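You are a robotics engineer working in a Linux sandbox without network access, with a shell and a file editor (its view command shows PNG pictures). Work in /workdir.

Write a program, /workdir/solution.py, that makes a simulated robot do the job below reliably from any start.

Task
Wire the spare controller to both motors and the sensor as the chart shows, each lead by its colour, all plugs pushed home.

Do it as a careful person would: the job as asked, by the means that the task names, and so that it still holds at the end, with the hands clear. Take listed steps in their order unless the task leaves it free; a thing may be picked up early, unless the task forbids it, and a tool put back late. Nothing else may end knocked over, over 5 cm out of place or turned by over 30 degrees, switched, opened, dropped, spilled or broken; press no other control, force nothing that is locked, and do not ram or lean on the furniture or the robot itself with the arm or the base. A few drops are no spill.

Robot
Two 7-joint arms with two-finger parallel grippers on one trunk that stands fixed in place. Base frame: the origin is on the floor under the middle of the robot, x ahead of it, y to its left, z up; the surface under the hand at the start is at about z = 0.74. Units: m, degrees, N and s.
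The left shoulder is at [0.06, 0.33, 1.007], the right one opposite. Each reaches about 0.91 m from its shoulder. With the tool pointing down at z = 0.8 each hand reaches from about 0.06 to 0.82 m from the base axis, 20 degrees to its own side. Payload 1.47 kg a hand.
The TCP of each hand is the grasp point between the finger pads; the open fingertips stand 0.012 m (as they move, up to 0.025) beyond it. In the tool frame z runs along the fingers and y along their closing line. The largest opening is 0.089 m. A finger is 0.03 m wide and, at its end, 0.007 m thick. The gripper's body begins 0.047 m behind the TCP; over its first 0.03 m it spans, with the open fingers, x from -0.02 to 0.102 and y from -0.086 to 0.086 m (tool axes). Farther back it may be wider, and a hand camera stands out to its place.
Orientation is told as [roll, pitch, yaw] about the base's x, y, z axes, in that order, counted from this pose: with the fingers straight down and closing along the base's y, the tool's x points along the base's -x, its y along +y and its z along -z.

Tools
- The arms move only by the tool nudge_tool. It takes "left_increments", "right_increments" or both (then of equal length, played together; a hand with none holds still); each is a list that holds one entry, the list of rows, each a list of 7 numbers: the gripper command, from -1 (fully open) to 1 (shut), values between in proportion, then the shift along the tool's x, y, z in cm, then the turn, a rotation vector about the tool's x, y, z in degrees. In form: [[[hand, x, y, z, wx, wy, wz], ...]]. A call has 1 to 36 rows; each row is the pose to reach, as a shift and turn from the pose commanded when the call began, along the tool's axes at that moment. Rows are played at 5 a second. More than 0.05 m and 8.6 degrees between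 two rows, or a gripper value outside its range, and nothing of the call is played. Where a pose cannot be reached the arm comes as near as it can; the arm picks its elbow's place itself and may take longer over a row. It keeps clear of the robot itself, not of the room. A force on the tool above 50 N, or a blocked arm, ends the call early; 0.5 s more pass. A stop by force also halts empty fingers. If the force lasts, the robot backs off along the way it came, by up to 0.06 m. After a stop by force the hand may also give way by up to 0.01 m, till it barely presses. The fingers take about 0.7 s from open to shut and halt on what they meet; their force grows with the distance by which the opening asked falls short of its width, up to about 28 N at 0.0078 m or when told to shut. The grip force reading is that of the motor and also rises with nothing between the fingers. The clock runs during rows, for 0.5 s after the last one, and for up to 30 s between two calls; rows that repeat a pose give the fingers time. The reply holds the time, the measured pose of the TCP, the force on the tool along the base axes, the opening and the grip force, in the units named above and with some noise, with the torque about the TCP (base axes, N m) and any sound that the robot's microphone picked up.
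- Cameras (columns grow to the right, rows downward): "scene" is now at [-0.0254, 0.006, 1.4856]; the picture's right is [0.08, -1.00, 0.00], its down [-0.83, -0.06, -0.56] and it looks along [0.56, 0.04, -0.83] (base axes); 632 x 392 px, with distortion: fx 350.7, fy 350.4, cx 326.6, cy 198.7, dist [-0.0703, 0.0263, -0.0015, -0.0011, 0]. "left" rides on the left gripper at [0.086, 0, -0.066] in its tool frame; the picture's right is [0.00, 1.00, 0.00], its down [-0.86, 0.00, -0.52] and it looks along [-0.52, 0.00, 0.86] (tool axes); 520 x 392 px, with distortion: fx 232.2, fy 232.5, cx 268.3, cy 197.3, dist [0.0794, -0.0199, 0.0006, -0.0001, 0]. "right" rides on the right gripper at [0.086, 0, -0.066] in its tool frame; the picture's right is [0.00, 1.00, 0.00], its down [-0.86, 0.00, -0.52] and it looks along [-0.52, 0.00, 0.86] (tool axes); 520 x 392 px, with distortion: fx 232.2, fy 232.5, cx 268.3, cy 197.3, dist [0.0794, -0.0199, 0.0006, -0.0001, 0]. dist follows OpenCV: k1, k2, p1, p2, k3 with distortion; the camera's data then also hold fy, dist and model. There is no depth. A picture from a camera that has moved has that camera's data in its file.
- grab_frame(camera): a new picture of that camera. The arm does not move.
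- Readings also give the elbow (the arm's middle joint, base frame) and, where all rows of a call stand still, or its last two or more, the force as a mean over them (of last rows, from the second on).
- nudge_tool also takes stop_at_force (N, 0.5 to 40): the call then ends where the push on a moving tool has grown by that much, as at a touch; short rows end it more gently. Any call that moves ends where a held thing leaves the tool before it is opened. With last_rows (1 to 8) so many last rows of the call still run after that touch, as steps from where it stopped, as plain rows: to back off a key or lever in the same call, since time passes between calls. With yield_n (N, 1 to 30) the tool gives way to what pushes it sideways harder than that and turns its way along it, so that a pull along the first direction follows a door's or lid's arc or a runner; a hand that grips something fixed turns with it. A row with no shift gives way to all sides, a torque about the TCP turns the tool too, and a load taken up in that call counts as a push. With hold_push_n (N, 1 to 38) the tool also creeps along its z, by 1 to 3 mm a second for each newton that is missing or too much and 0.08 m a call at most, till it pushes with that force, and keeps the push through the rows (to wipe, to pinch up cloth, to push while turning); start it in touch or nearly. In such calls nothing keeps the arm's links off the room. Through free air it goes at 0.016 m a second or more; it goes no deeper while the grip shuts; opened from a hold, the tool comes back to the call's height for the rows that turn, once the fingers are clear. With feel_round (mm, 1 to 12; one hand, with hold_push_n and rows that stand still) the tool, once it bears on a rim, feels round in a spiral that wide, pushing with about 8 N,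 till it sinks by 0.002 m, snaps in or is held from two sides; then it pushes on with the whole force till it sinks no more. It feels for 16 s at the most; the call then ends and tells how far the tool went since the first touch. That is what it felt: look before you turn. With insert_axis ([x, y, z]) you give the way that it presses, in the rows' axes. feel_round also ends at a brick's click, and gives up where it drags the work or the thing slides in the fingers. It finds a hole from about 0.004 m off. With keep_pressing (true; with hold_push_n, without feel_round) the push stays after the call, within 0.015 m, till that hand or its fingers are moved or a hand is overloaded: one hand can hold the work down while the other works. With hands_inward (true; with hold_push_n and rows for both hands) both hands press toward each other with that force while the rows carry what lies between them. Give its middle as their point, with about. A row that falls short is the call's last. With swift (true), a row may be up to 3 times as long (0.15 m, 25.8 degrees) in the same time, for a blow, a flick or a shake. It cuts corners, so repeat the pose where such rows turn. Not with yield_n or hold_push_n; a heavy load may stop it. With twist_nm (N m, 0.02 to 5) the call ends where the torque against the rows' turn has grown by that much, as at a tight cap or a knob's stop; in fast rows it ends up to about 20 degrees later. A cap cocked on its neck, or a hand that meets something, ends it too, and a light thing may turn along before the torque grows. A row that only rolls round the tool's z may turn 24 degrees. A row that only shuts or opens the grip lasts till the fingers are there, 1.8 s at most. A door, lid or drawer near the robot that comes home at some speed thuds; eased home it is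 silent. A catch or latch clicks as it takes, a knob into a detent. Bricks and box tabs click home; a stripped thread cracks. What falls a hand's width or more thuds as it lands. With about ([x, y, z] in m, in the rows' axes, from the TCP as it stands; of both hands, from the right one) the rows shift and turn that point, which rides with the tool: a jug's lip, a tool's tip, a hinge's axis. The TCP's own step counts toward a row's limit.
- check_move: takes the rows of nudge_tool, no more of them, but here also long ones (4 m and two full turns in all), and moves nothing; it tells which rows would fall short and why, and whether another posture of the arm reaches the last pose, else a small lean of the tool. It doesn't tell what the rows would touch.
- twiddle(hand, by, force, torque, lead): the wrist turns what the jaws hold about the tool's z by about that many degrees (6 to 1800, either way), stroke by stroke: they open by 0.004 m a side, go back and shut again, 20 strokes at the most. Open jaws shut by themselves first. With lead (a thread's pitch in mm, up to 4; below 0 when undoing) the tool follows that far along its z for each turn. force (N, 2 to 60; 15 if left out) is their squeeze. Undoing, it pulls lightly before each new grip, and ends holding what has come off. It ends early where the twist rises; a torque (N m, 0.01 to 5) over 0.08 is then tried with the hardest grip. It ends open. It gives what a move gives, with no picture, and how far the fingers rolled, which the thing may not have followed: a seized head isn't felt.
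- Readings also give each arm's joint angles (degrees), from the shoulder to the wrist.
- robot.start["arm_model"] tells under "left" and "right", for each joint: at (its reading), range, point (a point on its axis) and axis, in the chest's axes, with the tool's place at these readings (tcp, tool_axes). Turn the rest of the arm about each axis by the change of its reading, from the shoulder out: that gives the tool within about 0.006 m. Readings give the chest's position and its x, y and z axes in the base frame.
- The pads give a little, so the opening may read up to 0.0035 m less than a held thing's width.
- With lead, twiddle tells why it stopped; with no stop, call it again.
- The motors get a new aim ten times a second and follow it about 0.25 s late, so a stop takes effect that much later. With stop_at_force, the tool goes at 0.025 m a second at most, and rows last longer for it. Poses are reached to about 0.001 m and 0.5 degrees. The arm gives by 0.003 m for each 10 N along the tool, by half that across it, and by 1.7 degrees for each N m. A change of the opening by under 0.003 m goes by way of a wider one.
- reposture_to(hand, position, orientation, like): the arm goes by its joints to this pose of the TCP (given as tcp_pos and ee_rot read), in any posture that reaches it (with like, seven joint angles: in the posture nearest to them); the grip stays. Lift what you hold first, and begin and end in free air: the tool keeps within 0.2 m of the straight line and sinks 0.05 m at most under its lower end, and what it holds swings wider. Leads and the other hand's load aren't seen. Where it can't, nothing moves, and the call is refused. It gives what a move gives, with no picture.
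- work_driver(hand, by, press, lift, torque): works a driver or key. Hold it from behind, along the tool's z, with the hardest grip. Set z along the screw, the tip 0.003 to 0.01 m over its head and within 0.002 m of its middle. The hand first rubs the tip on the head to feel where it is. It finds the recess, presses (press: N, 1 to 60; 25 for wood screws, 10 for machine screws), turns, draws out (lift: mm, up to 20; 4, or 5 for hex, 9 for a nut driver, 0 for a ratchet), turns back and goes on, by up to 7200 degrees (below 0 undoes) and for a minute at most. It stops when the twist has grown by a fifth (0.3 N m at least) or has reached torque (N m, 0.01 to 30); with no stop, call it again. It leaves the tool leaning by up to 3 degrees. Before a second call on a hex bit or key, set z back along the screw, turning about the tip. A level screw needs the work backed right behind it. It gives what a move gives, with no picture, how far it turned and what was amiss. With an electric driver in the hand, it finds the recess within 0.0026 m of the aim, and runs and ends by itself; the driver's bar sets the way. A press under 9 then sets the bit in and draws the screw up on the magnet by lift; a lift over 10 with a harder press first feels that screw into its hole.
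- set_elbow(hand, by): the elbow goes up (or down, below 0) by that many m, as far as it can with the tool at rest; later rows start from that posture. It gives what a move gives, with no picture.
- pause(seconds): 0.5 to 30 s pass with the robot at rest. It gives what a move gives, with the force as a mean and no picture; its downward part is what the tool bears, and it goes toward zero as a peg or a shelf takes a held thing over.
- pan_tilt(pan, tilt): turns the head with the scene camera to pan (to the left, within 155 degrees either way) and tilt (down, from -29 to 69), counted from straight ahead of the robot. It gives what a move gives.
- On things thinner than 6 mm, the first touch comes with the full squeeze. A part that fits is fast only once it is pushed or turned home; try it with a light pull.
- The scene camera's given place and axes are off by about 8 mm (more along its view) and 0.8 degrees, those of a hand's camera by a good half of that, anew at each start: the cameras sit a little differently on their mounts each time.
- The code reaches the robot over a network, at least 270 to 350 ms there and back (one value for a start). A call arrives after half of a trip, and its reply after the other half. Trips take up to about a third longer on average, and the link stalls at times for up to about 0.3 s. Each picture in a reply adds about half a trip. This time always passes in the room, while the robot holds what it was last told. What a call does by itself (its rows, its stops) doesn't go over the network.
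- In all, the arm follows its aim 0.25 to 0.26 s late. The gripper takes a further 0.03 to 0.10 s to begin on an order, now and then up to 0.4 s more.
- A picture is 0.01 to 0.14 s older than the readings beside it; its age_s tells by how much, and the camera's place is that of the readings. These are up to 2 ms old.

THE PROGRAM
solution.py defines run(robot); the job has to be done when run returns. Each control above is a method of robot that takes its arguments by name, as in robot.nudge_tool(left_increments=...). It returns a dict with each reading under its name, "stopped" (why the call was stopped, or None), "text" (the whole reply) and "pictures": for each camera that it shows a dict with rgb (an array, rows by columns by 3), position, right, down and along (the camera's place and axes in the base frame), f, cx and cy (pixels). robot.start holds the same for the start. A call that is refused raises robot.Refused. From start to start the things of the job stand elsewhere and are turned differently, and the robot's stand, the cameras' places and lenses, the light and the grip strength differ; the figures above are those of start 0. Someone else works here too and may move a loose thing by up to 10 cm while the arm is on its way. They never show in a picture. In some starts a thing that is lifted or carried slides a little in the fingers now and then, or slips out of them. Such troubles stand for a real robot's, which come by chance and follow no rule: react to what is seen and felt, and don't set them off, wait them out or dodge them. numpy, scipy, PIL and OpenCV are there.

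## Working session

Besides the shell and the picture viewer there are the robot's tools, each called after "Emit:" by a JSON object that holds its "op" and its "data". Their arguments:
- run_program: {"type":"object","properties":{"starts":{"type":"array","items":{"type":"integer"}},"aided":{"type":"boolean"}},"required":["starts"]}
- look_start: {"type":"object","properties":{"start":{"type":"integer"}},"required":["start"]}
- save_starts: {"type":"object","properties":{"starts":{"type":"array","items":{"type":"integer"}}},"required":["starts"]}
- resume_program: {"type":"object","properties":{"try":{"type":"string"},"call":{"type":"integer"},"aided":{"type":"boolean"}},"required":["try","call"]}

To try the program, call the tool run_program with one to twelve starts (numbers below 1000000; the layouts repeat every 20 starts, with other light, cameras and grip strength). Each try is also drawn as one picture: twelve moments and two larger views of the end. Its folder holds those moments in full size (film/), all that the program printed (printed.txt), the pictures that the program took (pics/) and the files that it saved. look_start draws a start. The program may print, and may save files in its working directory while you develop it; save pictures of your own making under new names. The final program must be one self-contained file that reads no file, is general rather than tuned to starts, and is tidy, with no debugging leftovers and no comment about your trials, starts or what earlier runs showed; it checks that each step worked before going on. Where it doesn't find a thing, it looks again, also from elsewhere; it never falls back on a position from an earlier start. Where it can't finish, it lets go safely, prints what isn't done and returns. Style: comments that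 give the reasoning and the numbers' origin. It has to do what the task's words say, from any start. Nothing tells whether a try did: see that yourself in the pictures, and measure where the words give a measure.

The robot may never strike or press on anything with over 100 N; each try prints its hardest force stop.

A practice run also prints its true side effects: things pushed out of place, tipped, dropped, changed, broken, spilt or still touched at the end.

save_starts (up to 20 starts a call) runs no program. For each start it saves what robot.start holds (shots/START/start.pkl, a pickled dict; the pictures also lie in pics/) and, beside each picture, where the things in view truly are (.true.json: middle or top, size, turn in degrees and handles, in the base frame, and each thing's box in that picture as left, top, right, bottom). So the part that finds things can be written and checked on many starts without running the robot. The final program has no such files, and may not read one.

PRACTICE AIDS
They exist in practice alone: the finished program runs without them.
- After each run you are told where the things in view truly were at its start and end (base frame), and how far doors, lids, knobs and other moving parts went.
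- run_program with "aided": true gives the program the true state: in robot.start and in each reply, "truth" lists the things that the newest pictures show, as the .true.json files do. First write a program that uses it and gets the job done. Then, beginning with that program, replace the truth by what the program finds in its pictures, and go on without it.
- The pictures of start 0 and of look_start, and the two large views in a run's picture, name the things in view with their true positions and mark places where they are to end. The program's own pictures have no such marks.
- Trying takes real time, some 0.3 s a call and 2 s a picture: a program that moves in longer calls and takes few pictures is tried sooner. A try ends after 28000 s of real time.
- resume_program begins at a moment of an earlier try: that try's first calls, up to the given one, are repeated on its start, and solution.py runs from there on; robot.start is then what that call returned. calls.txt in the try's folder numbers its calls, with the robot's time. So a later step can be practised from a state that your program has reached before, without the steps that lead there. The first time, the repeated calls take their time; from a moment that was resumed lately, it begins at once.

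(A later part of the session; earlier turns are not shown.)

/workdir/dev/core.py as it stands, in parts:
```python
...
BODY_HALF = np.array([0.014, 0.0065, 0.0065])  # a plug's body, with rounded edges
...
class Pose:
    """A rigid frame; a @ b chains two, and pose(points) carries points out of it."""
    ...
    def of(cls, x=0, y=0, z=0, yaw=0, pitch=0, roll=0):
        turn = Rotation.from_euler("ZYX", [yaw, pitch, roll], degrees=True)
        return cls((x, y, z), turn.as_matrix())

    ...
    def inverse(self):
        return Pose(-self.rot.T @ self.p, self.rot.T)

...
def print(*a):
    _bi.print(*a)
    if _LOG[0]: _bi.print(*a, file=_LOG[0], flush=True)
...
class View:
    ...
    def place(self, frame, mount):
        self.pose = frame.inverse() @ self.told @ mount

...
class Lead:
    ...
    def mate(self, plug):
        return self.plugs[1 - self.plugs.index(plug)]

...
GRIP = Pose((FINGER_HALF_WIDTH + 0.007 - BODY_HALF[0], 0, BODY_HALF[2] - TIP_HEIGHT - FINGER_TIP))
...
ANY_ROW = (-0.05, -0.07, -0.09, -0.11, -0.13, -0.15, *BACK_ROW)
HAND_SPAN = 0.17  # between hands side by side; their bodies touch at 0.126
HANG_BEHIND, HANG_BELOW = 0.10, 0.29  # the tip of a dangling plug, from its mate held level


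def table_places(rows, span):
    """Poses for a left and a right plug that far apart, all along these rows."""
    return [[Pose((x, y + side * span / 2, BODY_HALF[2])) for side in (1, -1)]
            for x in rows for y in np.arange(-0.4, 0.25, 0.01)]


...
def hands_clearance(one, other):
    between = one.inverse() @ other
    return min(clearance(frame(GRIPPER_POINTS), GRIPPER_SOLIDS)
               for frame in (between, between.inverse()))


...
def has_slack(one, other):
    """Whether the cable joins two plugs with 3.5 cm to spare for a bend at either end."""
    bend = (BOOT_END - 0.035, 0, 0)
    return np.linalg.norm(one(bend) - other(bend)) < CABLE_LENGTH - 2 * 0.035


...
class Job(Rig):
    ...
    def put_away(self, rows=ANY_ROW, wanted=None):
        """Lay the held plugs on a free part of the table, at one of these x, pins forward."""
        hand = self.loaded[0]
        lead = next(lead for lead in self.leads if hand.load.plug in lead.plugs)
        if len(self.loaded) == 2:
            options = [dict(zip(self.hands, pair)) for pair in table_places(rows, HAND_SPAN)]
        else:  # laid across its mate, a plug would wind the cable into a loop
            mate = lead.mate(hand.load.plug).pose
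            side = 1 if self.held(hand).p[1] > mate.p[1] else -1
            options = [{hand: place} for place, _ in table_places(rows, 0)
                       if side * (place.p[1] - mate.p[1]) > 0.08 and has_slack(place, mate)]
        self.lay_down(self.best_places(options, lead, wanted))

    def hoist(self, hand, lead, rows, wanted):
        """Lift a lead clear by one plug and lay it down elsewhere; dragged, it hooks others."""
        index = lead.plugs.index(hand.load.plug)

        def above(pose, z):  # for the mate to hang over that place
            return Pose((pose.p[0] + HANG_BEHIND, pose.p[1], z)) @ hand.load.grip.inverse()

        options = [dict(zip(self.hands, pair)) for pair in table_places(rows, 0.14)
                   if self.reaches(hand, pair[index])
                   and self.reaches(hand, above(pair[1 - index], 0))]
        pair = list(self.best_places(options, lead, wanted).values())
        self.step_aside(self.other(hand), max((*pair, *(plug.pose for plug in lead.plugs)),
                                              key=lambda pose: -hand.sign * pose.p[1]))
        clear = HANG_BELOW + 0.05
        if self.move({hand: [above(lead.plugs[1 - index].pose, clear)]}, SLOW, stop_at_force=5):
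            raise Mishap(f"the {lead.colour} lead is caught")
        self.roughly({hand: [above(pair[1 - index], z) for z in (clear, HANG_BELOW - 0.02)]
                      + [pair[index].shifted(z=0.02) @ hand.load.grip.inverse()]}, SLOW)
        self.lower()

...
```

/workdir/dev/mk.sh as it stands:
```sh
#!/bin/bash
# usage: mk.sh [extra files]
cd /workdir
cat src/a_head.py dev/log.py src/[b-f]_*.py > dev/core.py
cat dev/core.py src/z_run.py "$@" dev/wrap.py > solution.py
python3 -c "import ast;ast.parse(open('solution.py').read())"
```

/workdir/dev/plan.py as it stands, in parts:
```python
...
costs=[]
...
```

```bash
cd /workdir && cat src/b_view.py src/c_leads.py
```

```text
# ------------------------------------------------------------------------- pictures

class View:
    """One picture, with its camera's pose in the frame that points are given in."""

    def __init__(self, picture, frame=Pose(), mount=Pose()):
        axes = np.array([picture["right"], picture["down"], picture["along"]], float).T
        self.told = Pose(picture["position"], Rotation.from_matrix(axes).as_matrix())
        self.place(frame, mount)
        self.focal = np.array([picture["f"], picture.get("fy", picture["f"])])
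        self.centre = np.array([picture["cx"], picture["cy"]])
        self.dist = picture.get("dist", np.zeros(5))
        self.rgb = np.asarray(picture["rgb"], np.float32)
        self.unhidden = np.ones(self.rgb.shape[:2], np.float32)
        # Log ratios do not change with shade; the 6 grey levels calm the grain in black.
        red, green, blue = np.moveaxis(np.log(self.rgb + 6), -1, 0)
        self.light = np.log(self.rgb.mean(-1) + 6)
        self.red_green, self.green_blue = red - green, green - blue
        self._weigh_colours()

    def place(self, frame, mount):
        self.pose = frame.inverse() @ self.told @ mount

    def _weigh_colours(self):
        """tint: 0 on the wood, 1 on a lead; part: how much of a pixel a lead covers.

        Colours count from the wood's, which cancels the camera's cast.  The divisors
        are the leads' own distances from the wood.  Grey has a blue tint of 0.4.
        """
        wood = (abs(self.red_green - 0.27) < 0.17) & (abs(self.green_blue - 0.36) < 0.22)
        if wood.mean() < 0.02:
            wood[:] = True
        a = self.red_green - np.median(self.red_green[wood])
        b = self.green_blue - np.median(self.green_blue[wood])
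        self.shade = np.exp(self.light - np.median(self.light[wood]))
        self.wood = (np.hypot(a, b) < 0.17).astype(np.float32)
        self.tint = {"red": (a - b / 2) / 0.78, "yellow": b / 0.76, "blue": -(a + b) / 1.43}
        ramps = {"red": (0.2, 0.5), "yellow": (0.25, 0.6), "blue": (0.42, 0.66)}
        self.part = {colour: np.clip((self.tint[colour] - low) / (high - low), 0, 1)
                     for colour, (low, high) in ramps.items()}

    def project(self, points):
        q = (np.asarray(points, float) - self.pose.p) @ self.pose.rot
        depth = np.maximum(q[..., 2], 1e-3)
        x, y = np.clip(q[..., 0] / depth, -9, 9), np.clip(q[..., 1] / depth, -9, 9)
        k1, k2, p1, p2, k3 = self.dist
        r = np.minimum(x * x + y * y, 2.5)  # the lens model folds back far outside the picture
        bent = [x * k + 2 * p1 * x * y + p2 * (r + 2 * x * x),
                y * k + 2 * p2 * x * y + p1 * (r + 2 * y * y)]
        return np.stack(bent, -1) * self.focal + self.centre

    def sample(self, layer, points, outside=0.0, order=1):
        """The values of a picture-sized layer where these points appear."""
        pixels = self.project(points)
        return ndimage.map_coordinates(layer, [pixels[..., 1], pixels[..., 0]],
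                                       order=order, cval=outside)

    def shows(self, points):
        return self.sample(self.unhidden, np.atleast_2d(points)).min() > 0.99

    def hide(self, points):
        """Mark what lies behind the convex solid with these corners as not seen."""
        outline = cv2.convexHull(np.round(self.project(points)).astype(np.int32))
        cv2.fillConvexPoly(self.unhidden, outline, 0.0)


def correlation(samples, expected):
    a = samples - samples.mean(-1, keepdims=True)
    b = expected - expected.mean()
    return a @ b / (np.linalg.norm(a, axis=-1) * np.linalg.norm(b) + 1e-9)


def match_model(view, model, layers, guesses, step):
    """Where a thing stands on the table: its pose and the score, 1 for a perfect match.

    model holds points on the thing and what each layer should read there.  guesses are
    rows of x, y, z, yaw, about step apart; the best ones are refined by hill climbing.
    """
    points, expected = model
    layers = [np.where(view.unhidden > 0, layer, layer.mean()) for layer in layers]

    def scores(poses, pictures, stride=1):
        x, y, z = points[::stride].T
        cos, sin = np.cos(np.radians(poses[:, 3:])), np.sin(np.radians(poses[:, 3:]))
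        placed = np.stack([x * cos - y * sin, x * sin + y * cos, z + 0 * cos], -1)
        placed += poses[:, None, :3]
        return np.mean([correlation(view.sample(layer, placed, layer.mean()), want[::stride])
                        for layer, want in zip(pictures, expected)], 0)

    blur = 0.5 * step * view.focal[0] / np.linalg.norm(guesses[:, :3].mean(0) - view.pose.p)
    blurred = [cv2.GaussianBlur(layer, (0, 0), blur) for layer in layers]
    rough = np.concatenate([scores(batch, blurred, len(points) // 150)
                            for batch in np.array_split(guesses, len(guesses) // 2000 + 1)])
    moves = np.array(list(itertools.product((0, -1, 1), (0, -1, 1), (0,), (0, -1, 1))))
    found = []
    for pose in guesses[np.argsort(-rough)[:3]]:
        size = step / 2
        while size > step / 40:
            near = pose + moves * size * (1, 1, 0, 300)  # 300 degrees a metre, 0.2 m out
            score = scores(near, layers)
            pose = near[score.argmax()]
            size /= 1 if score.argmax() else 2
        found.append((Pose.of(*pose), score.max()))
    return max(found, key=lambda match: match[1])


def shuffled(points, *expected):
    """A model in mixed order, so that every n-th point is a fair sample of it."""
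    order = np.random.default_rng(0).permutation(len(points))
    return points[order], [np.asarray(values, float)[order] for values in expected]


# -------------------------------------------------------------- the board and the chart

def board_model():
    """The boxes' tops and fronts and the wood round them: log brightness and log(R/G)."""
    def span(low, high):
        return np.arange(low + 0.002, high, 0.005)

    top, front = span(0, BOX_DEPTH), span(PLATE_TOP, BOX_TOP)
    patches = [(lattice(top, span(*CONTROLLER_SPAN), BOX_TOP), 0.7, -0.1),
               (lattice(0, span(*CONTROLLER_SPAN), front), 0.2, -0.1),
               (lattice(span(-0.03, 0), span(-0.27, 0.21), PLATE_TOP), 0, 0.27),
               (lattice(top, span(-0.28, -0.252), BOX_TOP), 0, 0.27),
               (lattice(top, span(0.2, 0.22), BOX_TOP), 0, 0.27)]
    patches += [(lattice(top, span(*gap), BOX_TOP), -0.2, 0.27)
                for gap in ((0.085, 0.1), (-0.097, -0.085))]
    for limits in DEVICE_SPANS:  # without the white names and what stands on top
        patches += [(lattice(span(0.016, 0.03), span(*limits), BOX_TOP), -0.5, -0.15),
                    (lattice(0, span(*limits), span(PLATE_TOP, 0.048)), -0.8, -0.05)]
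    rows = np.array([(*point, light, red_green) for points, light, red_green in patches
                     for point in points.reshape(-1, 3)])
    return shuffled(rows[:, :3], rows[:, 3], rows[:, 4])


def find_board(view, guesses, step):
    pose, score = match_model(view, board_model(), (view.light, view.red_green), guesses, step)
    log("board", pose.numbers(), score)
    return pose if score > 0.6 else None


def guess_grid(x, y, z, yaw):
    return np.array(list(itertools.product(x, y, [z], yaw)), float)


def on_chart(y, h):
    lean = np.radians(CHART_LEAN)
    y, h = np.meshgrid(y, h, indexing="ij")
    return np.stack([h * np.sin(lean), y, h * np.cos(lean)], -1), y, h


def chart_model():
    """The dark labels and the green panel with its dots: log brightness and greenness."""
    points, y, h = on_chart(np.arange(-0.2, 0.205, 0.006), np.arange(0.02, 0.268, 0.006))
    label = (abs(y - 0.145) < 0.05) & (abs(h[..., None] - CHART_LABEL_H).min(-1) < 0.023)
    panel = (abs(y + 0.126) < 0.058) & (abs(h - 0.151) < 0.1)
    dot = np.hypot(y - CHART_PORT_Y, abs(h[..., None] - CHART_PORT_H).min(-1)) < 0.01
    return shuffled(points.reshape(-1, 3), (-0.8 * label - 0.25 * panel - dot).ravel(),
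                    (0.4 * label + panel - 0.6 * dot).ravel())


def read_chart(view):
    """{colour: (left socket, right socket)}, or None where the picture leaves a doubt."""
    greenness = np.clip(np.minimum(view.green_blue, 0.35) - view.red_green, -0.2, 0.6)
    guesses = guess_grid(np.arange(0.04, 0.34, 0.015), np.arange(-0.3, 0.3, 0.015), 0,
                         np.arange(-40, 41, 8))
    chart, score = match_model(view, chart_model(), (view.light, greenness), guesses, 0.015)

    def line_at(colour, y_from, y_to, heights):
        """At which of these heights a level line of that colour runs, if plainly at one."""
        strength = []
        for h in heights:
            strip = on_chart(np.linspace(y_from, y_to, 8), h + np.arange(-0.018, 0.0181, 0.002))[0]
            tint = view.sample(view.tint[colour], chart(strip))
            strength.append(np.median(tint[:, 3:-3].max(1) - np.median(tint, 1)))
        second, best = np.sort(strength)[-2:]
        log("  line", colour, np.array(strength))
        return int(np.argmax(strength)) if best > max(0.1, 2 * second) else None

    log("chart", chart.numbers(), score)
    if score < 0.5:
        return None
    # Each line leaves its label level, and runs level again just before the panel.
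    rows = [line_at(colour, 0.045, 0.085, CHART_LABEL_H) for colour in COLOURS]
    ports = [line_at(colour, -0.045, -0.085, CHART_PORT_H) for colour in COLOURS]
    if None in rows + ports or len(set(rows)) < 3 or len(set(ports)) < 3:
        return None
    return {colour: tuple(sorted((DEVICES[row], PORTS[port]), key=SOCKET_Y.get, reverse=True))
            for colour, row, port in zip(COLOURS, rows, ports)}


def socket_match(view, name, steps):
    """How much the board's front looks like a socket, at these steps round its place."""
    cell, sight = steps[1] - steps[0], socket_point(name) - view.pose.p
    wall = socket_point(name) + lattice(0, steps, steps)
    near = steps[abs(steps) < 0.0051]
    radius = np.hypot(*np.meshgrid(near, near))
    # A black hole in a steel ring, which is as bright as the controller's paint.
    paint = 1.0 if name in PORTS else 0.4
    pattern = np.select([radius < HOLE_RADIUS, radius < RING_RADIUS], [0.0, 1.0], paint)
    blur = 0.9 * np.linalg.norm(sight) / view.focal[0] / cell  # about a pixel
    pattern = cv2.GaussianBlur(pattern.astype(np.float32), (0, 0), blur)
    match = cv2.matchTemplate(view.sample(view.rgb.mean(-1), wall), pattern, cv2.TM_CCOEFF_NORMED)
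    shown = ndimage.minimum_filter(view.sample(view.unhidden, wall), len(near)) > 0.99
    square_enough = sight[0] > 0.45 * np.linalg.norm(sight)
    return np.pad(match, len(near) // 2) * shown * square_enough


def find_sockets(view, within):
    """{name: pixel} of the sockets that show; the camera's place may be that far off.

    One socket looks like the next, so they vote together on where the camera stands.
    """
    cell = 0.00025
    reach = round((within + 0.012) / cell)
    steps = np.arange(-reach, reach + 1) * cell
    slack = np.arange(-within, within, 0.001)
    shifts = lattice(slack, slack, slack / 2).reshape(-1, 3)
    matches, cells, votes = {}, {}, -np.linalg.norm(shifts, axis=1)
    for name in SOCKET_Y:
        rays = socket_point(name) + shifts - view.pose.p
        on_wall = view.pose.p - rays * view.pose.p[0] / rays[:, :1] - socket_point(name)
        matches[name], cells[name] = socket_match(view, name, steps), on_wall[:, 1:] / cell + reach
        support = ndimage.maximum_filter(np.maximum(matches[name] - 0.6, 0), 9)
        votes += ndimage.map_coordinates(support, cells[name].T, order=0)
    pixels = {}
    for name, match in matches.items():
        off = np.indices(match.shape) - cells[name][votes.argmax(), :, None, None]
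        match = match * (np.hypot(*off) * cell < 0.0025)
        i, j = np.unravel_index(match.argmax(), match.shape)
        if match[i, j] > 0.75 and match[i - 1:i + 2, j - 1:j + 2].all():  # a whole peak
            pixels[name] = view.project(socket_point(name) + (0, steps[i], steps[j]))
    return pixels if len(pixels) > 2 else {}


def adjust(sightings, board, mounts):
    """The board's pose and the cameras' mount errors that best explain the sockets seen.

    sightings holds (side, view, points, pixels).  Also gives the median miss in pixels.
    """
    def unpack(v):
        return Pose.of(*v[:4]), {"left": Pose.of(*v[4:10]), "right": Pose.of(*v[10:])}

    def misses(v):
        frame, mount = unpack(v)
        for side, view, _, _ in sightings:
            view.place(frame, mount[side])
        return np.concatenate([view.project(points) - pixels
                               for _, view, points, pixels in sightings]).ravel()

    # What is known beforehand: the board roughly, the mounts to 5 mm and half a degree.
    spread = np.array([0.03, 0.03, 0.003, 5] + 2 * ([0.005] * 3 + [0.5] * 3))
    first = np.r_[board.numbers()[:4], mounts["left"].numbers(), mounts["right"].numbers()]
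    prior = np.r_[first[:2], TABLE_Z, first[3], np.zeros(12)]
    best = optimize.least_squares(lambda v: np.r_[misses(v) / 0.3, (v - prior) / spread],
                                  first, x_scale=spread, loss="soft_l1").x
    return (*unpack(best), np.median(abs(misses(best))))


# ------------------------------------------------------------------ plugs and cables

class Plug:
    """A plug as last seen, or else as guessed; socket names the one that it sticks in."""

    def __init__(self, colour, pose, socket=None, seen=True):
        self.colour, self.pose, self.socket, self.seen = colour, pose, socket, seen

    @property
    def boot(self):
        return self.pose((BOOT_END, 0, 0))


class Lead:
    """A lead as last seen: its plugs from left to right, and its cable's run."""

    def __init__(self, plugs, view):
        self.colour = plugs[0].colour
        self.plugs = sorted(plugs, key=lambda plug: -plug.pose.p[1])
        self.loose = [plug for plug in self.plugs if not plug.socket]
        self.cable, self.shown = trace_cable(view, *self.plugs)

    def mate(self, plug):
        return self.plugs[1 - self.plugs.index(plug)]

    def lies_on(self, other):
        """Where two cables cross, the upper one interrupts the colour of the lower."""
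        close = cdist(self.cable, other.cable) < 0.005
        places, count = ndimage.label(close, np.ones((3, 3)))
        for place in range(1, count + 1):
            mine, theirs = np.nonzero(places == place)
            if other.shown[theirs].min() < min(0.5, self.shown[mine].min()):
                return True
        return False


def body_corners(pose, margin=0.0):
    return pose(lattice((-1, 1), (-1, 1), (-1, 1)).reshape(-1, 3) * (BODY_HALF + margin))


def hull_cover(view, points, rounding, pixels, bleed=0.0):
    """How much of each pixel is covered by the hull of these points, grown by rounding."""
    corners = view.project(points)
    hull = corners[cv2.convexHull(corners.astype(np.float32), returnPoints=False).ravel()]
    edges = np.roll(hull, -1, 0) - hull
    offsets = pixels[:, None] - hull
    along = np.clip((offsets * edges).sum(-1) / ((edges ** 2).sum(-1) + 1e-9), 0, 1)
    distance = np.linalg.norm(offsets - along[..., None] * edges, axis=-1).min(1)
    side = edges[:, 0] * offsets[..., 1] - edges[:, 1] * offsets[..., 0]
    distance[(side > 0).all(1) | (side < 0).all(1)] *= -1
    depth = max((points.mean(0) - view.pose.p) @ view.pose.rot[:, 2], 0.02)
    return 0.5 - 0.5 * np.tanh(distance - rounding * view.focal[0] / depth - bleed)


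def rings(*sections):
    """Points round a plug's axis, for each (x, radius)."""
    angles = np.radians(np.arange(0, 360, 30))
    return np.array([(x, r * np.cos(a), r * np.sin(a)) for x, r in sections for a in angles])


# Colour bleeds into black, so the boot looks half a millimetre smaller than it is.
BOOT = rings((-BODY_HALF[0] - 0.0005, 0.0038), (BOOT_END, 0.0022))
CABLE_STUB = rings((BOOT_END + 0.0005, CABLE_RADIUS), (BOOT_END - 0.02, CABLE_RADIUS))


def plug_cover(view, pose, pixels, bleed=0.0):
    """How much of each pixel would have the lead's colour, with a plug at that pose."""
    body = hull_cover(view, body_corners(pose, -BODY_ROUNDING), BODY_ROUNDING, pixels, bleed)
    beside_boot = 1 - hull_cover(view, pose(BOOT), 0, pixels, -bleed)
    cable = hull_cover(view, pose(CABLE_STUB), 0, pixels, bleed)
    if pose.inverse()(view.pose.p)[0] < -BODY_HALF[0]:  # seen from behind
        return np.maximum(body * beside_boot, cable)
    return np.maximum(body, cable * beside_boot)


def patch_round(view, pose, colour):
    """The pixels round a plug, their part of its colour, and how far each one counts."""
    near = np.r_[body_corners(pose, 0.005), pose(rings((BOOT_END - 0.002, 0.005)))]
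    mask = np.zeros_like(view.unhidden)
    cv2.fillConvexPoly(mask, cv2.convexHull(np.round(view.project(near)).astype(np.int32)), 1.0)
    rows, columns = np.nonzero(mask * view.unhidden)
    part = view.part[colour][rows, columns]
    # Another lead may be hiding this one.
    others = sum(view.part[other][rows, columns] for other in COLOURS if other != colour)
    return np.c_[columns, rows].astype(float), part, np.where(others > 0.5, 0.3, 1.0)


def fit_plug(views, colour, guess, spread):
    """Fit a plug's outline to the pictures: its pose, and the overlap (1 is perfect).

    spread tells how far x, y, z, yaw, pitch and roll may well be from the guess.
    """
    views = [view for view in views if view.shows(guess.p)]
    if not views:
        return guess, 0.0
    patches = [patch_round(view, guess, colour) for view in views]
    part, weight = (np.concatenate([patch[i] for patch in patches]) for i in (1, 2))
    first = guess.numbers()

    def cover(v):  # the seventh unknown: how far the colour bleeds, in pixels
        pose = Pose.of(*(first + v[:6] * spread))
        return np.concatenate([plug_cover(view, pose, patch[0], 0.35 * v[6])
                               for view, patch in zip(views, patches)])

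    best = optimize.least_squares(lambda v: np.r_[weight * (cover(v) - part), v], np.zeros(7),
                                  ftol=1e-4, max_nfev=30).x
    drawn = cover(best)
    overlap = weight @ np.minimum(drawn, part) / (weight @ drawn + 1e-6)
    spill = weight @ (part * (drawn < 0.1)) / (weight @ (drawn < 0.1) + 1e-6)
    return Pose.of(*(first + best[:6] * spread)), overlap - spill


def pin_forward(views, colour, pose):
    """The same body, turned end for end if the black boot and the cable are at its front."""
    def tail(frame):
        boot = frame(lattice((-0.018, -0.0195, -0.021), (-0.001, 0.001), 0.002))
        cable = frame(lattice((-0.027, -0.03, -0.033), np.linspace(-0.004, 0.004, 9), -0.001))
        return sum(view.sample(view.part[colour], cable).max(1).mean()
                   - 2 * view.sample(view.shade, boot, 1.0).mean()
                   for view in views if view.shows(pose.p))

    return max((pose, pose @ Pose.of(yaw=180)), key=tail)


MAP_CELL = 0.002


def table_map(view, z):
    """Points on the table that this view may show: from the board to past the near edge."""
    y = np.round(view.pose.p[1], 2) + np.arange(-0.36, 0.36, MAP_CELL)
    return lattice(np.arange(-0.33, 0.0, MAP_CELL), y, z)


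def plug_candidates(view, colour):
    """(score, pose) of each patch of that colour which has a plug's size."""
    points = table_map(view, BODY_HALF[2])
    plan = view.sample(view.part[colour] * view.unhidden, points)
    steps = np.arange(-12, 13) * MAP_CELL
    yaws, responses = np.arange(-90, 90, 15), []
    for yaw in yaws:
        beyond = (abs(Pose.of(yaw=-yaw)(lattice(steps, steps, 0))) - BODY_HALF).max(-1)
        inside, around = beyond < 0, (beyond > 0.004) & (beyond < 0.009)
        responses.append(cv2.filter2D(plan, -1, inside / inside.sum() - around / around.sum()))
    best, turn = np.max(responses, 0), np.argmax(responses, 0)
    peaks = (best > 0.55) & (best == ndimage.maximum_filter(best, 7))
    return [(best[i, j], Pose.of(*points[i, j], yaws[turn[i, j]])) for i, j in np.argwhere(peaks)]


def find_plugs(views, colour, sockets):
    """The plugs of that colour, two at most: in their sockets, or loose on the table."""
    plugs = []
    for name in sockets:
        pose, overlap = fit_plug(views, colour, seat(name, 0.002), (0.004, 3e-4, 3e-4, 1, 1, 2))
        log("  seat", name, pose.numbers(), overlap)
        if overlap > 0.65 and np.linalg.norm(pose.p[1:] - socket_point(name)[1:]) < 0.003 \
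                and pose.p[0] > -PIN_TIP:
            plugs.append(Plug(colour, pose, name))
    candidates = [found for view in views for found in plug_candidates(view, colour)]
    for _, guess in sorted(candidates, key=lambda found: -found[0])[:16]:
        if len(plugs) == 2:
            break
        if any(plug_cover(view, plug.pose, view.project([guess.p]))[0] > 0.1
               for plug in plugs for view in views):
            continue
        pose, overlap = fit_plug(views, colour, pin_forward(views, colour, guess),
                                 (0.01, 0.01, 0.003, 30, 2, 2))
        log("  loose", colour, pose.numbers(), overlap)
        if overlap > 0.55 and all(np.linalg.norm(pose.p - plug.pose.p) > 0.011 for plug in plugs):
            plugs.append(Plug(colour, pin_forward(views, colour, pose)))
    return plugs


def trace_cable(view, one, other):
    """The cheapest path through the lead's colour from boot to boot.

    Gives its points on the table, and how well the colour shows at each (1 as a rule).
    """
    points = table_map(view, (one.boot[2] + other.boot[2]) / 2 - 0.0045)  # it sags from the boots
    lit = np.clip(view.shade / 0.25 - 1.4, 0, 1)  # the dark floor and fingers are bluish too
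    colour = np.maximum(np.clip(view.tint[one.colour], 0, 1) * lit, view.part[one.colour])
    plan = view.sample(colour, points).ravel()
    cost = 1 / (0.08 + plan) ** 2
    cells = np.arange(plan.size).reshape(points.shape[:2])
    links = [(cells[1:], cells[:-1], 1), (cells[:, 1:], cells[:, :-1], 1),
             (cells[1:, 1:], cells[:-1, :-1], 2 ** 0.5), (cells[1:, :-1], cells[:-1, 1:], 2 ** 0.5)]
    graph = sum(sparse.csr_matrix(((cost[a] + cost[b]).ravel() * length, (a.ravel(), b.ravel())),
                                  (plan.size, plan.size)) for a, b, length in links)
    points = points.reshape(-1, 3)
    start, end = cdist(view.project([one.boot, other.boot]), view.project(points)).argmin(1)
    before = csgraph.dijkstra(graph, False, start, return_predecessors=True)[1]
    path = [end]
    while path[-1] != start:
        path.append(before[path[-1]])
    path.reverse()
    return points[path], plan[path] / (np.median(plan[path]) + 1e-6)


def held_marks(view, colour, grip):
    """Where a held plug shows between the fingers, or None; view is in the hand's frame.

    Gives three edges along the plug (the body's front, the boot's root, the boot's end)
    as angles of sight in radians, and the y of the body's middle.
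    """
    sight = (grip.p - view.pose.p) * (1, 0, 1)
    upward = np.cross(sight, (0, 1, 0)) / np.linalg.norm(sight)
    t, y = np.arange(0.035, -0.04, -0.0001), np.arange(-0.012, 0.0121, 0.0002)
    line = grip.p + t[:, None] * upward
    part = view.sample(view.part[colour], line[:, None] + y[:, None] * (0, 1, 0))
    runs, _ = ndimage.label(part[:, abs(y) < 0.005].mean(1) > 0.75)  # wider than a cable
    sizes = np.bincount(runs[abs(t) < 0.018], minlength=2)[1:]
    if sizes.max() < 100:  # less than 10 mm of it
        return None
    body = np.flatnonzero(runs == 1 + sizes.argmax())
    inner = body[len(body) // 2]
    dark = ndimage.binary_opening(part[:, abs(y) < 0.0012].mean(1) < 0.5, np.ones(25))
    root = inner + np.argmax(dark[inner:])  # specks under 2.5 mm are not the boot
    end = root + np.argmin(dark[root:])
    across = part[body[10]:inner].mean(0)
    rays = line[[body[0], root, end]] - view.pose.p
    return np.arctan2(rays[:, 2], rays[:, 0]), grip.p[1] + across @ y / across.sum()


def boot_gap(view, colour, socket):
    """How far a held plug stands out of its socket, from where the end of its boot shows."""
    seen = held_marks(view, colour, seat(socket))
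    if seen is None:
        return np.inf
    end = seat(socket)((BOOT_END + 0.0013, 0, CABLE_RADIUS))  # the cable's colour bleeds into it
    return end[0] - view.pose.p[0] - (end[2] - view.pose.p[2]) / np.tan(seen[0][2])
```

```bash
cd /workdir && cat dev/plan.py dev/inject.py dev/wrap.py dev/log.py dev/sum.sh dev/show.sh; diff src_v1/f_job.py src/f_job.py | head -80
```

```text
# offline planner check with an idealised cable
import sys,json,pickle,glob,re; sys.path.insert(0,'/workdir/dev')
import core; from core import *
import builtins; P=builtins.print
costs=[]
core.log=lambda *a: costs.append(a[1]) if a[0]=='place' else None
W={'red':('port 1','CATCH'),'yellow':('WINCH','port 3'),'blue':('port 4','SENSOR')}
B={}
for f in sorted(glob.glob('/workdir/runs/0*/*.txt')):
    l=[x for x in open(f) if x.startswith('# adjust')]
    if l: B[int(re.search(r'start(\d+)',f)[1])%20]=np.array(re.search(r'\[([^\]]*)\]',l[-1])[1].split(),float)
class L(Lead):
    n=0
    def __init__(s,plugs):
        s.colour=plugs[0].colour; s.plugs=sorted(plugs,key=lambda p:-p.pose.p[1]); s.loose=[p for p in s.plugs if not p.socket]
        s.cable=loop_between(*[p.pose for p in s.plugs]); L.n+=1; s.k=L.n
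    def lies_on(s,o): return s.k>o.k and cdist(s.cable[:,:2],o.cable[:,:2]).min()<0.005
class R: start=None
class J(Job):
    def on_table(s,p): return p.p[0]>-0.25 and p.p[1]<0.25
    def held(s,h): return h.load.plug.pose
    def handle(s,lead,fav=None):
        g=s.grips(lead)
        if not g: s.out.append('STUCK'+lead.colour[0]); return False
        for h,p,_ in g: h.load=Load(p,GRIP)
        if fav:
            pl=s.best_places([dict(zip(s.hands,p)) for p in table_places(BACK_ROW,HAND_SPAN)],lead,fav); s.laid_aside+=1; new=[Plug(lead.colour,p@Pose.of(yaw=12*h.sign)) for h,p in pl.items()]
            s.out.append(f'{lead.colour[0]}({costs[-1]:.1f})')
        else: new=[Plug(lead.colour,seat(k),k) for _,_,k in g]; s.proven.update(k for _,_,k in g); s.out.append(lead.colour[0].upper())
        for h in s.hands: h.load=None
        s.leads[s.leads.index(lead)]=L(new); return True
for i in range(20):
    T=json.load(open(f'/workdir/shots/{i}/pics/000_scene.true.json'))['things']
    for c in ('left','right'): T+=[t for t in json.load(open(f'/workdir/shots/{i}/pics/000_{c}.true.json'))['things'] if all(t['centre']!=u['centre'] for u in T)]
    j=J(R); j.frame=Pose.of(*B[i]); j.wiring=W; j.out=[]
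    pl=[[Plug(c,j.frame.inverse()@Pose.of(*t['centre'],t['yaw']+90)) for t in T if t['name']==c+' plug'] for c in COLOURS]
    if any(len(p)!=2 for p in pl): P(i,'hidden'); continue
    j.leads=[L(p) for p in pl]
    j.out.append(str([round(1000*min(clearance(o.pose.inverse()(p.pose(FINGER_PRINTS)),PLUG_SOLIDS) for k in j.leads for o in k.plugs if o is not p)) for l in j.leads for p in l.plugs if not j.can_take(j.hands[l.plugs.index(p)],p,0.008)]))
    while j.advance(): pass
    P(i,B[i][:2].round(2),*j.out)

# ---- practice only: fault injection
_play = Rig.play
_S = {}
def _inj_play(self, paths, **options):
    if 'rng' not in _S:
        _S['rng'] = np.random.default_rng(int(abs(sum(self.robot.start['left_joint angles'])) * 10)); _S['n'] = 0
    rng = _S['rng']
    hands = [h for h in paths if h.load and h.opening == 0]
    if hands and not options and _S['n'] < 3:
        h = hands[rng.integers(len(hands))]; n = len(paths[h])
        if np.linalg.norm(paths[h][-1].p) > 0.004 and rng.random() < 0.05 + 0.014 * n:
            k = int(rng.integers(1, n + 1)); _S['n'] += 1
            _play(self, {x: p[:k] for x, p in paths.items()})
            print('INJECT drop', h.side, h.load.plug.colour, f'row {k}/{n}', self.held(h).p.round(3), len(self.loaded), 'call', len(self.robot.calls))
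            h.opening = 0.03; _play(self, {h: [Pose()] * 5}); _play(self, {h: [Pose((0, 0, 0.012))] * 3})
            h.opening = 0; _play(self, {h: [Pose()] * 3})
            return 'a held thing left the tool'
    return _play(self, paths, **options)
Rig.play = _inj_play
_plug_in = Job.plug_in
def _inj_plug(self, hand, socket):
    rng = _S['rng']
    if rng.random() < 0.25:
        d = rng.uniform(-0.004, 0.004); hand.load.grip.p += (d, 0, -d); print('INJECT slide', round(d, 4), socket)
    return _plug_in(self, hand, socket)
Job.plug_in = _inj_plug


# ---- development wrapper
import pickle as _pk, time as _tm, traceback as _tb
_run = run
class _Rec:
    def __init__(s, r):
        s.r = r; s.Refused = r.Refused; s.start = r.start; s.calls = [('start', {}, r.start)]; s.tr = None
    def __getattr__(s, n):
        f = getattr(s.r, n)
        def g(**kw):
            o = f(**kw); s.calls.append((n, kw, o))
            line = f'{len(s.calls)-1} {n[:5]} ' + ' '.join(f'{k}={v}' for k, v in kw.items() if 'incre' not in k)
            if 'time_s' in o:
                line += f" t={o['time_s']}"
                for h in ('left', 'right'):
                    if h + '_increments' in kw:
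                        line += f" {h[0].upper()}{o[h+'_tcp_pos']}{o[h+'_ee_rot']}F{o.get(h+'_mean force', o[h+'_force'])}w{o[h+'_grip_width']}".replace(', ', ' ')
                line += ' ' + '|'.join(l for l in o['text'].split('\n') if not l.startswith(('left_', 'right_', 'chest', 'head p', 'time', 'left joints', 'right joints', 'stops so')))
            if 'truth' in o:
                tr = [f"{t['name'][0]}{t['centre']}/{t['yaw']+90:.0f}/{t['tilt']}".replace(', ', ' ') for t in o['truth'] if 'plug' in t['name']]
                new = [t for t in tr if t not in (s.tr or [])]; s.tr = tr
                if new: line += ' T:' + ' '.join(new)
            _say(line)
            return o
        return g
def run(robot):
    r = _Rec(robot); t = _tm.time(); _LOG[0] = open('log.txt', 'w')
    try:
        _run(r)
    except Exception:
        print('CRASH', _tb.format_exc())
    finally:
        out = []
        for n, kw, o in r.calls:
            o = dict(o); o['pictures'] = {c: {k: v for k, v in p.items() if k != 'rgb'} | {'png': cv2.imencode('.png', p['rgb'])[1]} for c, p in o.get('pictures', {}).items()}
            out.append((n, kw, o))
        _pk.dump(out, open('rec.pkl', 'wb'))
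        print('real time %.0f' % (_tm.time() - t))
import builtins as _bi
_LOG = [None]
def print(*a):
    _bi.print(*a)
    if _LOG[0]: _bi.print(*a, file=_LOG[0], flush=True)
def _say(*a):
    _bi.print(*a, file=_LOG[0], flush=True)
def log(*a):
    with np.printoptions(precision=4,suppress=True,linewidth=200):
        _say('#',*[f'{x:.4g}' if isinstance(x,(float,np.floating)) else x for x in a])


#!/bin/bash
# usage: sum.sh run-number
for d in /workdir/runs/$1_*; do echo "== $(basename $d)"; grep -hE 'STATE|Looking|CRASH|Error|All six|Not done|out of reach|thud|pop' $d/log.txt | sed -E "s/'//g; s/(yellow|red|blue)/\U\1/g; s/YELLOW/Y/g; s/RED/R/g; s/BLUE/B/g; s/^([0-9]+) nudge.* ((left|right) hand out of reach)/\1 \2/; s/approached as far as the arm can//" | cut -c1-${2:-200}; done
#!/bin/bash
# usage: show.sh run from to
awk -v a=$2 -v b=$3 '/^[0-9]+ /{n=$1} n>=a && n<=b' /workdir/runs/$1/log.txt | grep -v '^#   ' | grep -vE '^[0-9]+ grab_ camera=[a-z]+$' | sed -E 's/insert_axis=\[[^]]*\]//; s/; the commanded pose[^T]*//; s/hold_push_n=/hp/; s/feel_round=/fr/; s/stop_at_force=/sf/; s/tool went since the first touch//; s/it sank and bears again, or is held from two sides/SANK/; s/the force on the tool changed by as much as was asked/FORCE/; s/nudge //; s/np.float64//g; s/array//g; s/0\.0([ \]])/0\1/g; s/([0-9]\.[0-9]{4})[0-9]+/\1/g; s/  +/ /g' | cut -c1-${4:-250}
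4,5c4,9
< # With the last joint at its other end, reaching inward swings the elbow into the trunk.
< POSTURE = [0, -30, -15, 130, -8, 80, -140]
---
> RUN_UP = 0.04  # the last, forward part of a carry, which lets the cable trail straight
> # The left hand's resting place in the base frame (x, y, z, yaw), and the joint angles there
> # with the elbow swung 40 degrees outward, by the arm's model.  From that posture the whole
> # work space is reached without a joint coming to its end.  The right arm mirrors it.
> REST = np.array([0.45, 0.45, 1.08, 30])
> REST_JOINTS = [-120, 34, 122, 111, -28, 89, -142]
11,12c15,18
<         self.wiring, self.leads, self.views = None, [], []
<         self.calibrated, self.failed_picks, self.laid_aside = False, [], 0
---
>         self.wiring, self.leads, self.views, self.calibrated = None, [], [], False
>         self.bad_places = []  # (hand, where the plug lay that it failed to take)
>         self.proven = collections.Counter()  # by socket: how often its plug was felt to be home
>         self.laid_aside = 0
23,32c29,39
<     def unfold(self):
<         """Draw the hands out of the head's line of sight, each wrist ready to reach inward."""
<         self.frame = Pose()
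<         sides = {hand: Pose((0.33, 0.42 * hand.sign, TABLE_Z + 0.3)) for hand in self.hands}
<         self.roughly({hand: [self.pose(hand).shifted(z=side.p[2] - self.pose(hand).p[2]), side]
<                       for hand, side in sides.items()})
<         for hand, side in sides.items():
<             if self.reading(hand, "joint angles")[-1] > 0:
<                 self.reply = self.robot.reposture_to(hand=hand.side, position=side.p.tolist(),
<                                                      orientation=[0, 0, 50 * hand.sign], like=POSTURE)
---
>     def rest(self):
>         """Draw the hands clear of the work and the head's sight, and undo the elbows' drift."""
>         places = {hand: REST * (1, hand.sign, 1, hand.sign) for hand in self.hands}
>         goals = {hand: self.frame.inverse() @ Pose.of(*place) for hand, place in places.items()}
>         self.roughly({hand: [self.pose(hand).at_height(goal.p[2]), goal]
>                       for hand, goal in goals.items()})
>         for hand, (x, y, z, yaw) in places.items():
>             if abs(np.subtract(self.reading(hand, "joint angles"), REST_JOINTS)).max() > 15:
>                 with contextlib.suppress(self.robot.Refused):  # most places are reached anyhow
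>                     self.reply = self.robot.reposture_to(hand=hand.side, position=[x, y, z],
>                                                          orientation=[0, 0, yaw], like=REST_JOINTS)
97,100c104,111
<                 self.leads = [Lead(plugs, min(self.views, key=lambda view: np.linalg.norm(
<                     2 * view.pose.p - plugs[0].boot - plugs[1].boot))) for plugs in found]
<                 return
<         raise Mishap("not all plugs are to be seen")
---
>                 break
>         self.leads = []
>         for plugs in filter(None, found):
>             if len(plugs) == 1:  # the mate is buried or hangs over the edge, somewhere behind
>                 plugs.append(Plug(plugs[0].colour, plugs[0].pose @ Pose((-0.1, 0, 0)), seen=False))
>             middle = (plugs[0].boot + plugs[1].boot) / 2
>             nearest = np.argmin([np.linalg.norm(view.pose.p - middle) for view in self.views])
>             self.leads.append(Lead(plugs, self.views[nearest]))
112c123
<         from the arm's line by 35 degrees inward and by over 250 outward."""
---
>         from the arm's line by 25 degrees inward and by over 250 outward."""
116c127
<         return 0.17 < np.hypot(x, y) < 0.68 and (outward + 35) % 360 < 35 + 250
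---
>         return 0.22 < np.hypot(x, y) < 0.68 and (outward + 25) % 360 < 25 + 250
122c133
<             self.roughly({hand: [pose.shifted(x=-0.006, z=FREE_Z - pose.p[2])]
---
>             self.roughly({hand: [pose.shifted(x=-0.006).at_height(FREE_Z)]
130c141,142
<         self.roughly({idle: [Pose((-0.1, idle.sign * aside, 0.2))]})
---
>         if aside > idle.sign * self.pose(idle).p[1]:
>             self.roughly({idle: [Pose.of(-0.08, idle.sign * aside, 0.2, 20 * idle.sign)]})
137c149,150
<         self.go({hand: [goal.shifted(z=max(0, FREE_Z - goal.p[2])), goal]})
---
>         self.go({hand: [goal.at_height(max(FREE_Z, goal.p[2])), goal]})
>         self.lift_elbow(hand)
157c170
<                     and clearance((pose @ GRIP)(PLUG_SOLID[0]), BOARD_SOLIDS) > 0.004)
---
```

```bash
cd /workdir && bash dev/mk.sh && time python3 dev/plan.py; sed -i 's/(outward + 25) % 360 < 25 + 250/(outward + 35) % 360 < 35 + 250/' dev/core.py && python3 dev/plan.py; bash dev/mk.sh
```

```text
0 [0.56 0.03] [] b(0.2) R Y B
1 [0.46 0.03] [] B y(0.0) R Y
2 [0.56 0.03] [] b(0.1) R Y B
3 [0.46 0.03] [] y(3.5) B R Y
4 [0.51 0.08] [] b(0.1) R Y B
5 [0.51 0.08] [] b(0.1) R Y B
6 [ 0.51 -0.02] [] y(0.1) B R Y
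7 [0.56 0.08] [] b(0.1) R Y B
8 [0.46 0.13] [] b(0.1) R Y B
9 [ 0.46 -0.07] [] b(3.6) Y B R
10 [0.46 0.03] [] b(0.1) R Y B
11 [0.51 0.03] [5] y(0.1) B STUCKr STUCKr Y STUCKr
12 [ 0.46 -0.02] [] b(1.1) y(1.0) R Y B
13 [ 0.56 -0.02] [] B y(0.1) R Y
14 [0.46 0.03] [] y(2.0) B y(0.1) R Y
15 [ 0.51 -0.02] [] b(0.1) R Y B
16 [0.51 0.08] [] b(0.4) R Y B
17 [0.46 0.03] [] b(0.1) R Y B
18 [ 0.51 -0.02] [] b(0.1) R Y B
19 [0.56 0.03] [] b(0.1) R Y B
0 [0.56 0.03] [] b(0.2) R Y B
1 [0.46 0.03] [] B y(0.0) R Y
2 [0.56 0.03] [] b(0.1) R Y B
3 [0.46 0.03] [] y(0.2) B R Y
4 [0.51 0.08] [] b(0.1) R Y B
5 [0.51 0.08] [] b(0.1) R Y B
6 [ 0.51 -0.02] [] y(0.1) B R Y
7 [0.56 0.08] [] b(0.1) R Y B
8 [0.46 0.13] [] b(0.1) R Y B
9 [ 0.46 -0.07] [] b(3.6) Y B R
10 [0.46 0.03] [] b(0.1) R Y B
11 [0.51 0.03] [5] y(0.1) B STUCKr STUCKr Y STUCKr
12 [ 0.46 -0.02] [] b(0.3) y(0.1) R Y B
13 [ 0.56 -0.02] [] B y(0.1) R Y
14 [0.46 0.03] [] y(0.2) B R Y
15 [ 0.51 -0.02] [] b(0.1) R Y B
16 [0.51 0.08] [] b(0.4) R Y B
17 [0.46 0.03] [] b(0.1) R Y B
18 [ 0.51 -0.02] [] b(0.1) R Y B
19 [0.56 0.03] [] b(0.1) R Y B
real	0m7.300s
user	0m7.342s
sys	0m0.089s
```

```bash
cd /workdir && cat dev/kin.py | head -80; grep -n "def park\|def free_places\|def lay_aside" -A32 src_v1/f_job.py | head -90
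```

```text
import pickle,numpy as np
from scipy.spatial.transform import Rotation as R
from scipy.optimize import least_squares
M=pickle.load(open('/workdir/shots/0/start.pkl','rb'))['arm_model']['left']
def fk(q):
    rot=np.eye(3); t=np.zeros(3); pts=[]
    for a,p,ax,qq in zip(M['at'],M['point'],M['axis'],q):
        pts.append(rot@p+t)
        r=R.from_rotvec(np.radians(qq-a)*np.array(ax)).as_matrix(); t=rot@(p-r@np.array(p))+t; rot=rot@r
    return rot@M['tcp']+t+(0,0,1.007),rot,np.array(pts)+(0,0,1.007)
def swivel(q):
    p=fk(q)[2]; u=p[4]-p[0]; u/=np.linalg.norm(u); e=p[3]-p[0]; up=np.array([0,0,1.])-u[2]*u; up/=np.linalg.norm(up)
    return np.degrees(np.arctan2(e@np.cross(up,u),e@up))
def ik(p,yaw,sw,q0,pitch=0):
    G=R.from_euler('ZY',[yaw,pitch],degrees=True)
    f=lambda q:np.r_[(fk(q)[0]-p)*100,(G.inv()*R.from_matrix(fk(q)[1])).as_rotvec()*30,(swivel(q)-sw)*0.3]
    r=least_squares(f,q0); return r.x,r.cost
if __name__=='__main__':
    np.set_printoptions(precision=2,suppress=True,linewidth=200)
    q0=[-75,20,90,115,-20,80,-145]
    for sw in (25,40):
        for p,yaw in (((0.45,0.45,1.08),0),((0.45,0.45,1.08),30),((0.42,0.2,0.96),0),((0.26,0.3,0.77),0),((0.26,0.0,0.77),0),((0.54,0.29,0.8),0),((0.54,-0.19,0.8),0),((0.36,0.5,0.94),0),((0.3,0.35,0.77),-30)):
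            q,c=ik(np.array(p),yaw,sw,q0); print(sw,p,yaw,q.round(),round(c,3),fk(q)[2][3])
323:    def free_places(self, rows, wanted):
324-        """The best poses on the table, at one of these x, for the plugs in the hands."""
325-        hands = self.loaded
326-        lead = self.leads[COLOURS.index(hands[0].load.plug.colour)]
327-        origin = np.mean([self.pose(hand).p for hand in hands], 0)
328-        options = []
329-        for x, y, span in itertools.product(rows, np.arange(-0.35, 0.25, 0.01),
330-                                            (0.17, 0.2) if len(hands) == 2 else (0,)):
331-            places = {hand: Pose((x, y + hand.sign * span / 2, BODY_HALF[2])) for hand in hands}
332-            if all(self.reaches(hand, place) and self.reaches(hand, place.shifted(x=-0.05))
333-                   and all(has_slack(place, plug.pose) for plug in lead.plugs if plug.socket)
334-                   and self.on_table(place) for hand, place in places.items()):
335-                cost = crowding(list(places.values()), lead, self.leads, wanted)
336-                options.append((cost + np.hypot(x - origin[0], y - origin[1]) + span, places))
337-        if not options:
338-            raise Mishap("there is no free place on the table")
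339-        log("place", min(option[0] for option in options))
340-        return min(options, key=lambda option: option[0])[1]
341-
342-    def wire(self, lead):
343-        self.take(lead)
344-        sockets = {hand: self.socket_for(hand, lead) for hand in self.loaded}
345-        if None in sockets.values():
346-            raise Mishap(f"the {lead.colour} plug has to change hands")
347-        self.carry({hand: seat(socket, 0.022) for hand, socket in sockets.items()}, 0.04)
348-        for hand, socket in sockets.items():
349-            self.plug_in(hand, socket)
350-
351-    def let_go(self):
352-        """Lay down whatever is still held, and lift the hands."""
353-        done = [hand for hand in self.loaded if self.reading(hand, "grip_width") < 0.001
354-                or self.pose(hand).p[2] < FINGER_TIP + 0.012]
355-        if done:
```

```bash
cd /workdir && cat dev/ed.py && python3 - <<'E'
import sys; sys.path.insert(0,'dev')
from ed import *
s=open('src/e_plan.py').read()
s=s.replace('''HAND_SPAN = 0.17  # between hands side by side; their bodies touch at 0.126
''','''HAND_SPANS = (0.18, 0.2)  # between hands side by side; their bodies touch at 0.126
SPLAY = 12  # the stiff cable turns its plugs outward by about that much
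''')
s=s.replace('''def table_places(rows, span):
    """Poses for a left and a right plug that far apart, all along these rows."""
    return [[Pose((x, y + side * span / 2, BODY_HALF[2])) for side in (1, -1)]
            for x in rows for y in np.arange(-0.4, 0.25, 0.01)]
''','''def table_places(rows, spans):
    """Poses for a left and a right plug that far apart, all along these rows."""
    return [[Pose.of(x, y + side * span / 2, BODY_HALF[2], side * SPLAY) for side in (1, -1)]
            for x in rows for y in np.arange(-0.4, 0.25, 0.01) for span in spans]
''')
open('src/e_plan.py','w').write(s)
s=open('src/f_job.py').read()
s=s.replace('table_places(rows, HAND_SPAN)','table_places(rows, HAND_SPANS)').replace('table_places(rows, 0.14)','table_places(rows, [0.14])')
s=s.replace('''            options = [{hand: place} for place, _ in table_places(rows, 0)
                       if side * (place.p[1] - mate.p[1]) > 0.08 and has_slack(place, mate)]
''','''            options = [{hand: place} for place in (pair[side < 0] for pair in table_places(rows, [0]))
                       if side * (place.p[1] - mate.p[1]) > 0.08 and has_slack(place, mate)]
''')
open('src/f_job.py','w').write(s)
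s=open('dev/plan.py').read()
s=s.replace('HAND_SPAN)','HAND_SPANS)').replace('p@Pose.of(yaw=12*h.sign)','p').replace("({costs[-1]:.1f})')","({costs[-1]:.1f} @{[s.frame(p.p)[:2].round(2).tolist() for p in pl.values()]})')")
open('dev/plan.py','w').write(s)
E
bash dev/mk.sh; python3 dev/plan.py; python3 - <<'E'
import sys; sys.path.insert(0,'/workdir/dev')
from core import *
for span in (0.17,0.18,0.2):
    for s in (0,12):
        a,b=Pose.of(0,span/2,0,s),Pose.of(0,-span/2,0,-s)
        print(span,s,hands_clearance(a@GRIP.inverse(),b@GRIP.inverse()),has_slack(a,b))
E
```

```text
def sub(f,a,b):
    f='/workdir/'+f; s=open(f).read(); assert s.count(a)>=1,(f,a); open(f,'w').write(s.replace(a,b))
def between(f,a,b,new):
    f='/workdir/'+f; s=open(f).read(); i=s.index(a); j=s.index(b,i+1) if b else len(s); open(f,'w').write(s[:i]+new+s[j:])
0 [0.56 0.03] [] b(0.1 @[[0.39, 0.23], [0.39, 0.03]]) R Y B
1 [0.46 0.03] [] B y(0.0 @[[0.29, 0.03], [0.29, -0.15]]) R Y
2 [0.56 0.03] [] b(0.1 @[[0.38, 0.11], [0.38, -0.07]]) R Y B
3 [0.46 0.03] [] y(0.2 @[[0.29, -0.24], [0.29, -0.44]]) B R Y
4 [0.51 0.08] [] b(0.1 @[[0.34, 0.19], [0.34, -0.01]]) R Y B
5 [0.51 0.08] [] b(0.1 @[[0.34, 0.23], [0.34, 0.03]]) R Y B
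6 [ 0.51 -0.02] [] y(0.1 @[[0.34, -0.16], [0.34, -0.34]]) B R Y
7 [0.56 0.08] [] b(0.4 @[[0.36, -0.19], [0.36, -0.37]]) R Y B
8 [0.46 0.13] [] b(0.1 @[[0.29, 0.19], [0.29, 0.01]]) R Y B
9 [ 0.46 -0.07] [] b(1.2 @[[0.29, -0.25], [0.29, -0.45]]) R b(0.3 @[[0.29, 0.04], [0.29, -0.14]]) Y B
10 [0.46 0.03] [] b(0.1 @[[0.26, 0.09], [0.26, -0.09]]) R Y B
11 [0.51 0.03] [5] y(0.1 @[[0.34, -0.07], [0.34, -0.25]]) B STUCKr STUCKr Y STUCKr
12 [ 0.46 -0.02] [] b(0.1 @[[0.29, -0.02], [0.29, -0.22]]) y(0.3 @[[0.29, -0.27], [0.29, -0.45]]) R Y B
13 [ 0.56 -0.02] [] B y(0.1 @[[0.36, 0.05], [0.36, -0.15]]) R Y
14 [0.46 0.03] [] y(0.2 @[[0.29, -0.24], [0.29, -0.44]]) B R Y
15 [ 0.51 -0.02] [] b(0.1 @[[0.33, -0.04], [0.33, -0.24]]) R Y B
16 [0.51 0.08] [] b(0.1 @[[0.31, 0.22], [0.31, 0.02]]) R Y B
17 [0.46 0.03] [] b(0.1 @[[0.29, 0.1], [0.29, -0.08]]) R Y B
18 [ 0.51 -0.02] [] b(0.1 @[[0.33, 0.06], [0.33, -0.12]]) R Y B
19 [0.56 0.03] [] b(0.1 @[[0.36, 0.05], [0.36, -0.13]]) R Y B
0.17 0 0.04400000000000001 True
0.17 12 0.02762552675230662 True
0.18 0 0.05399999999999999 True
0.18 12 0.037625526752306584 True
0.2 0 0.07400000000000001 True
0.2 12 0.057625526752306595 True
```

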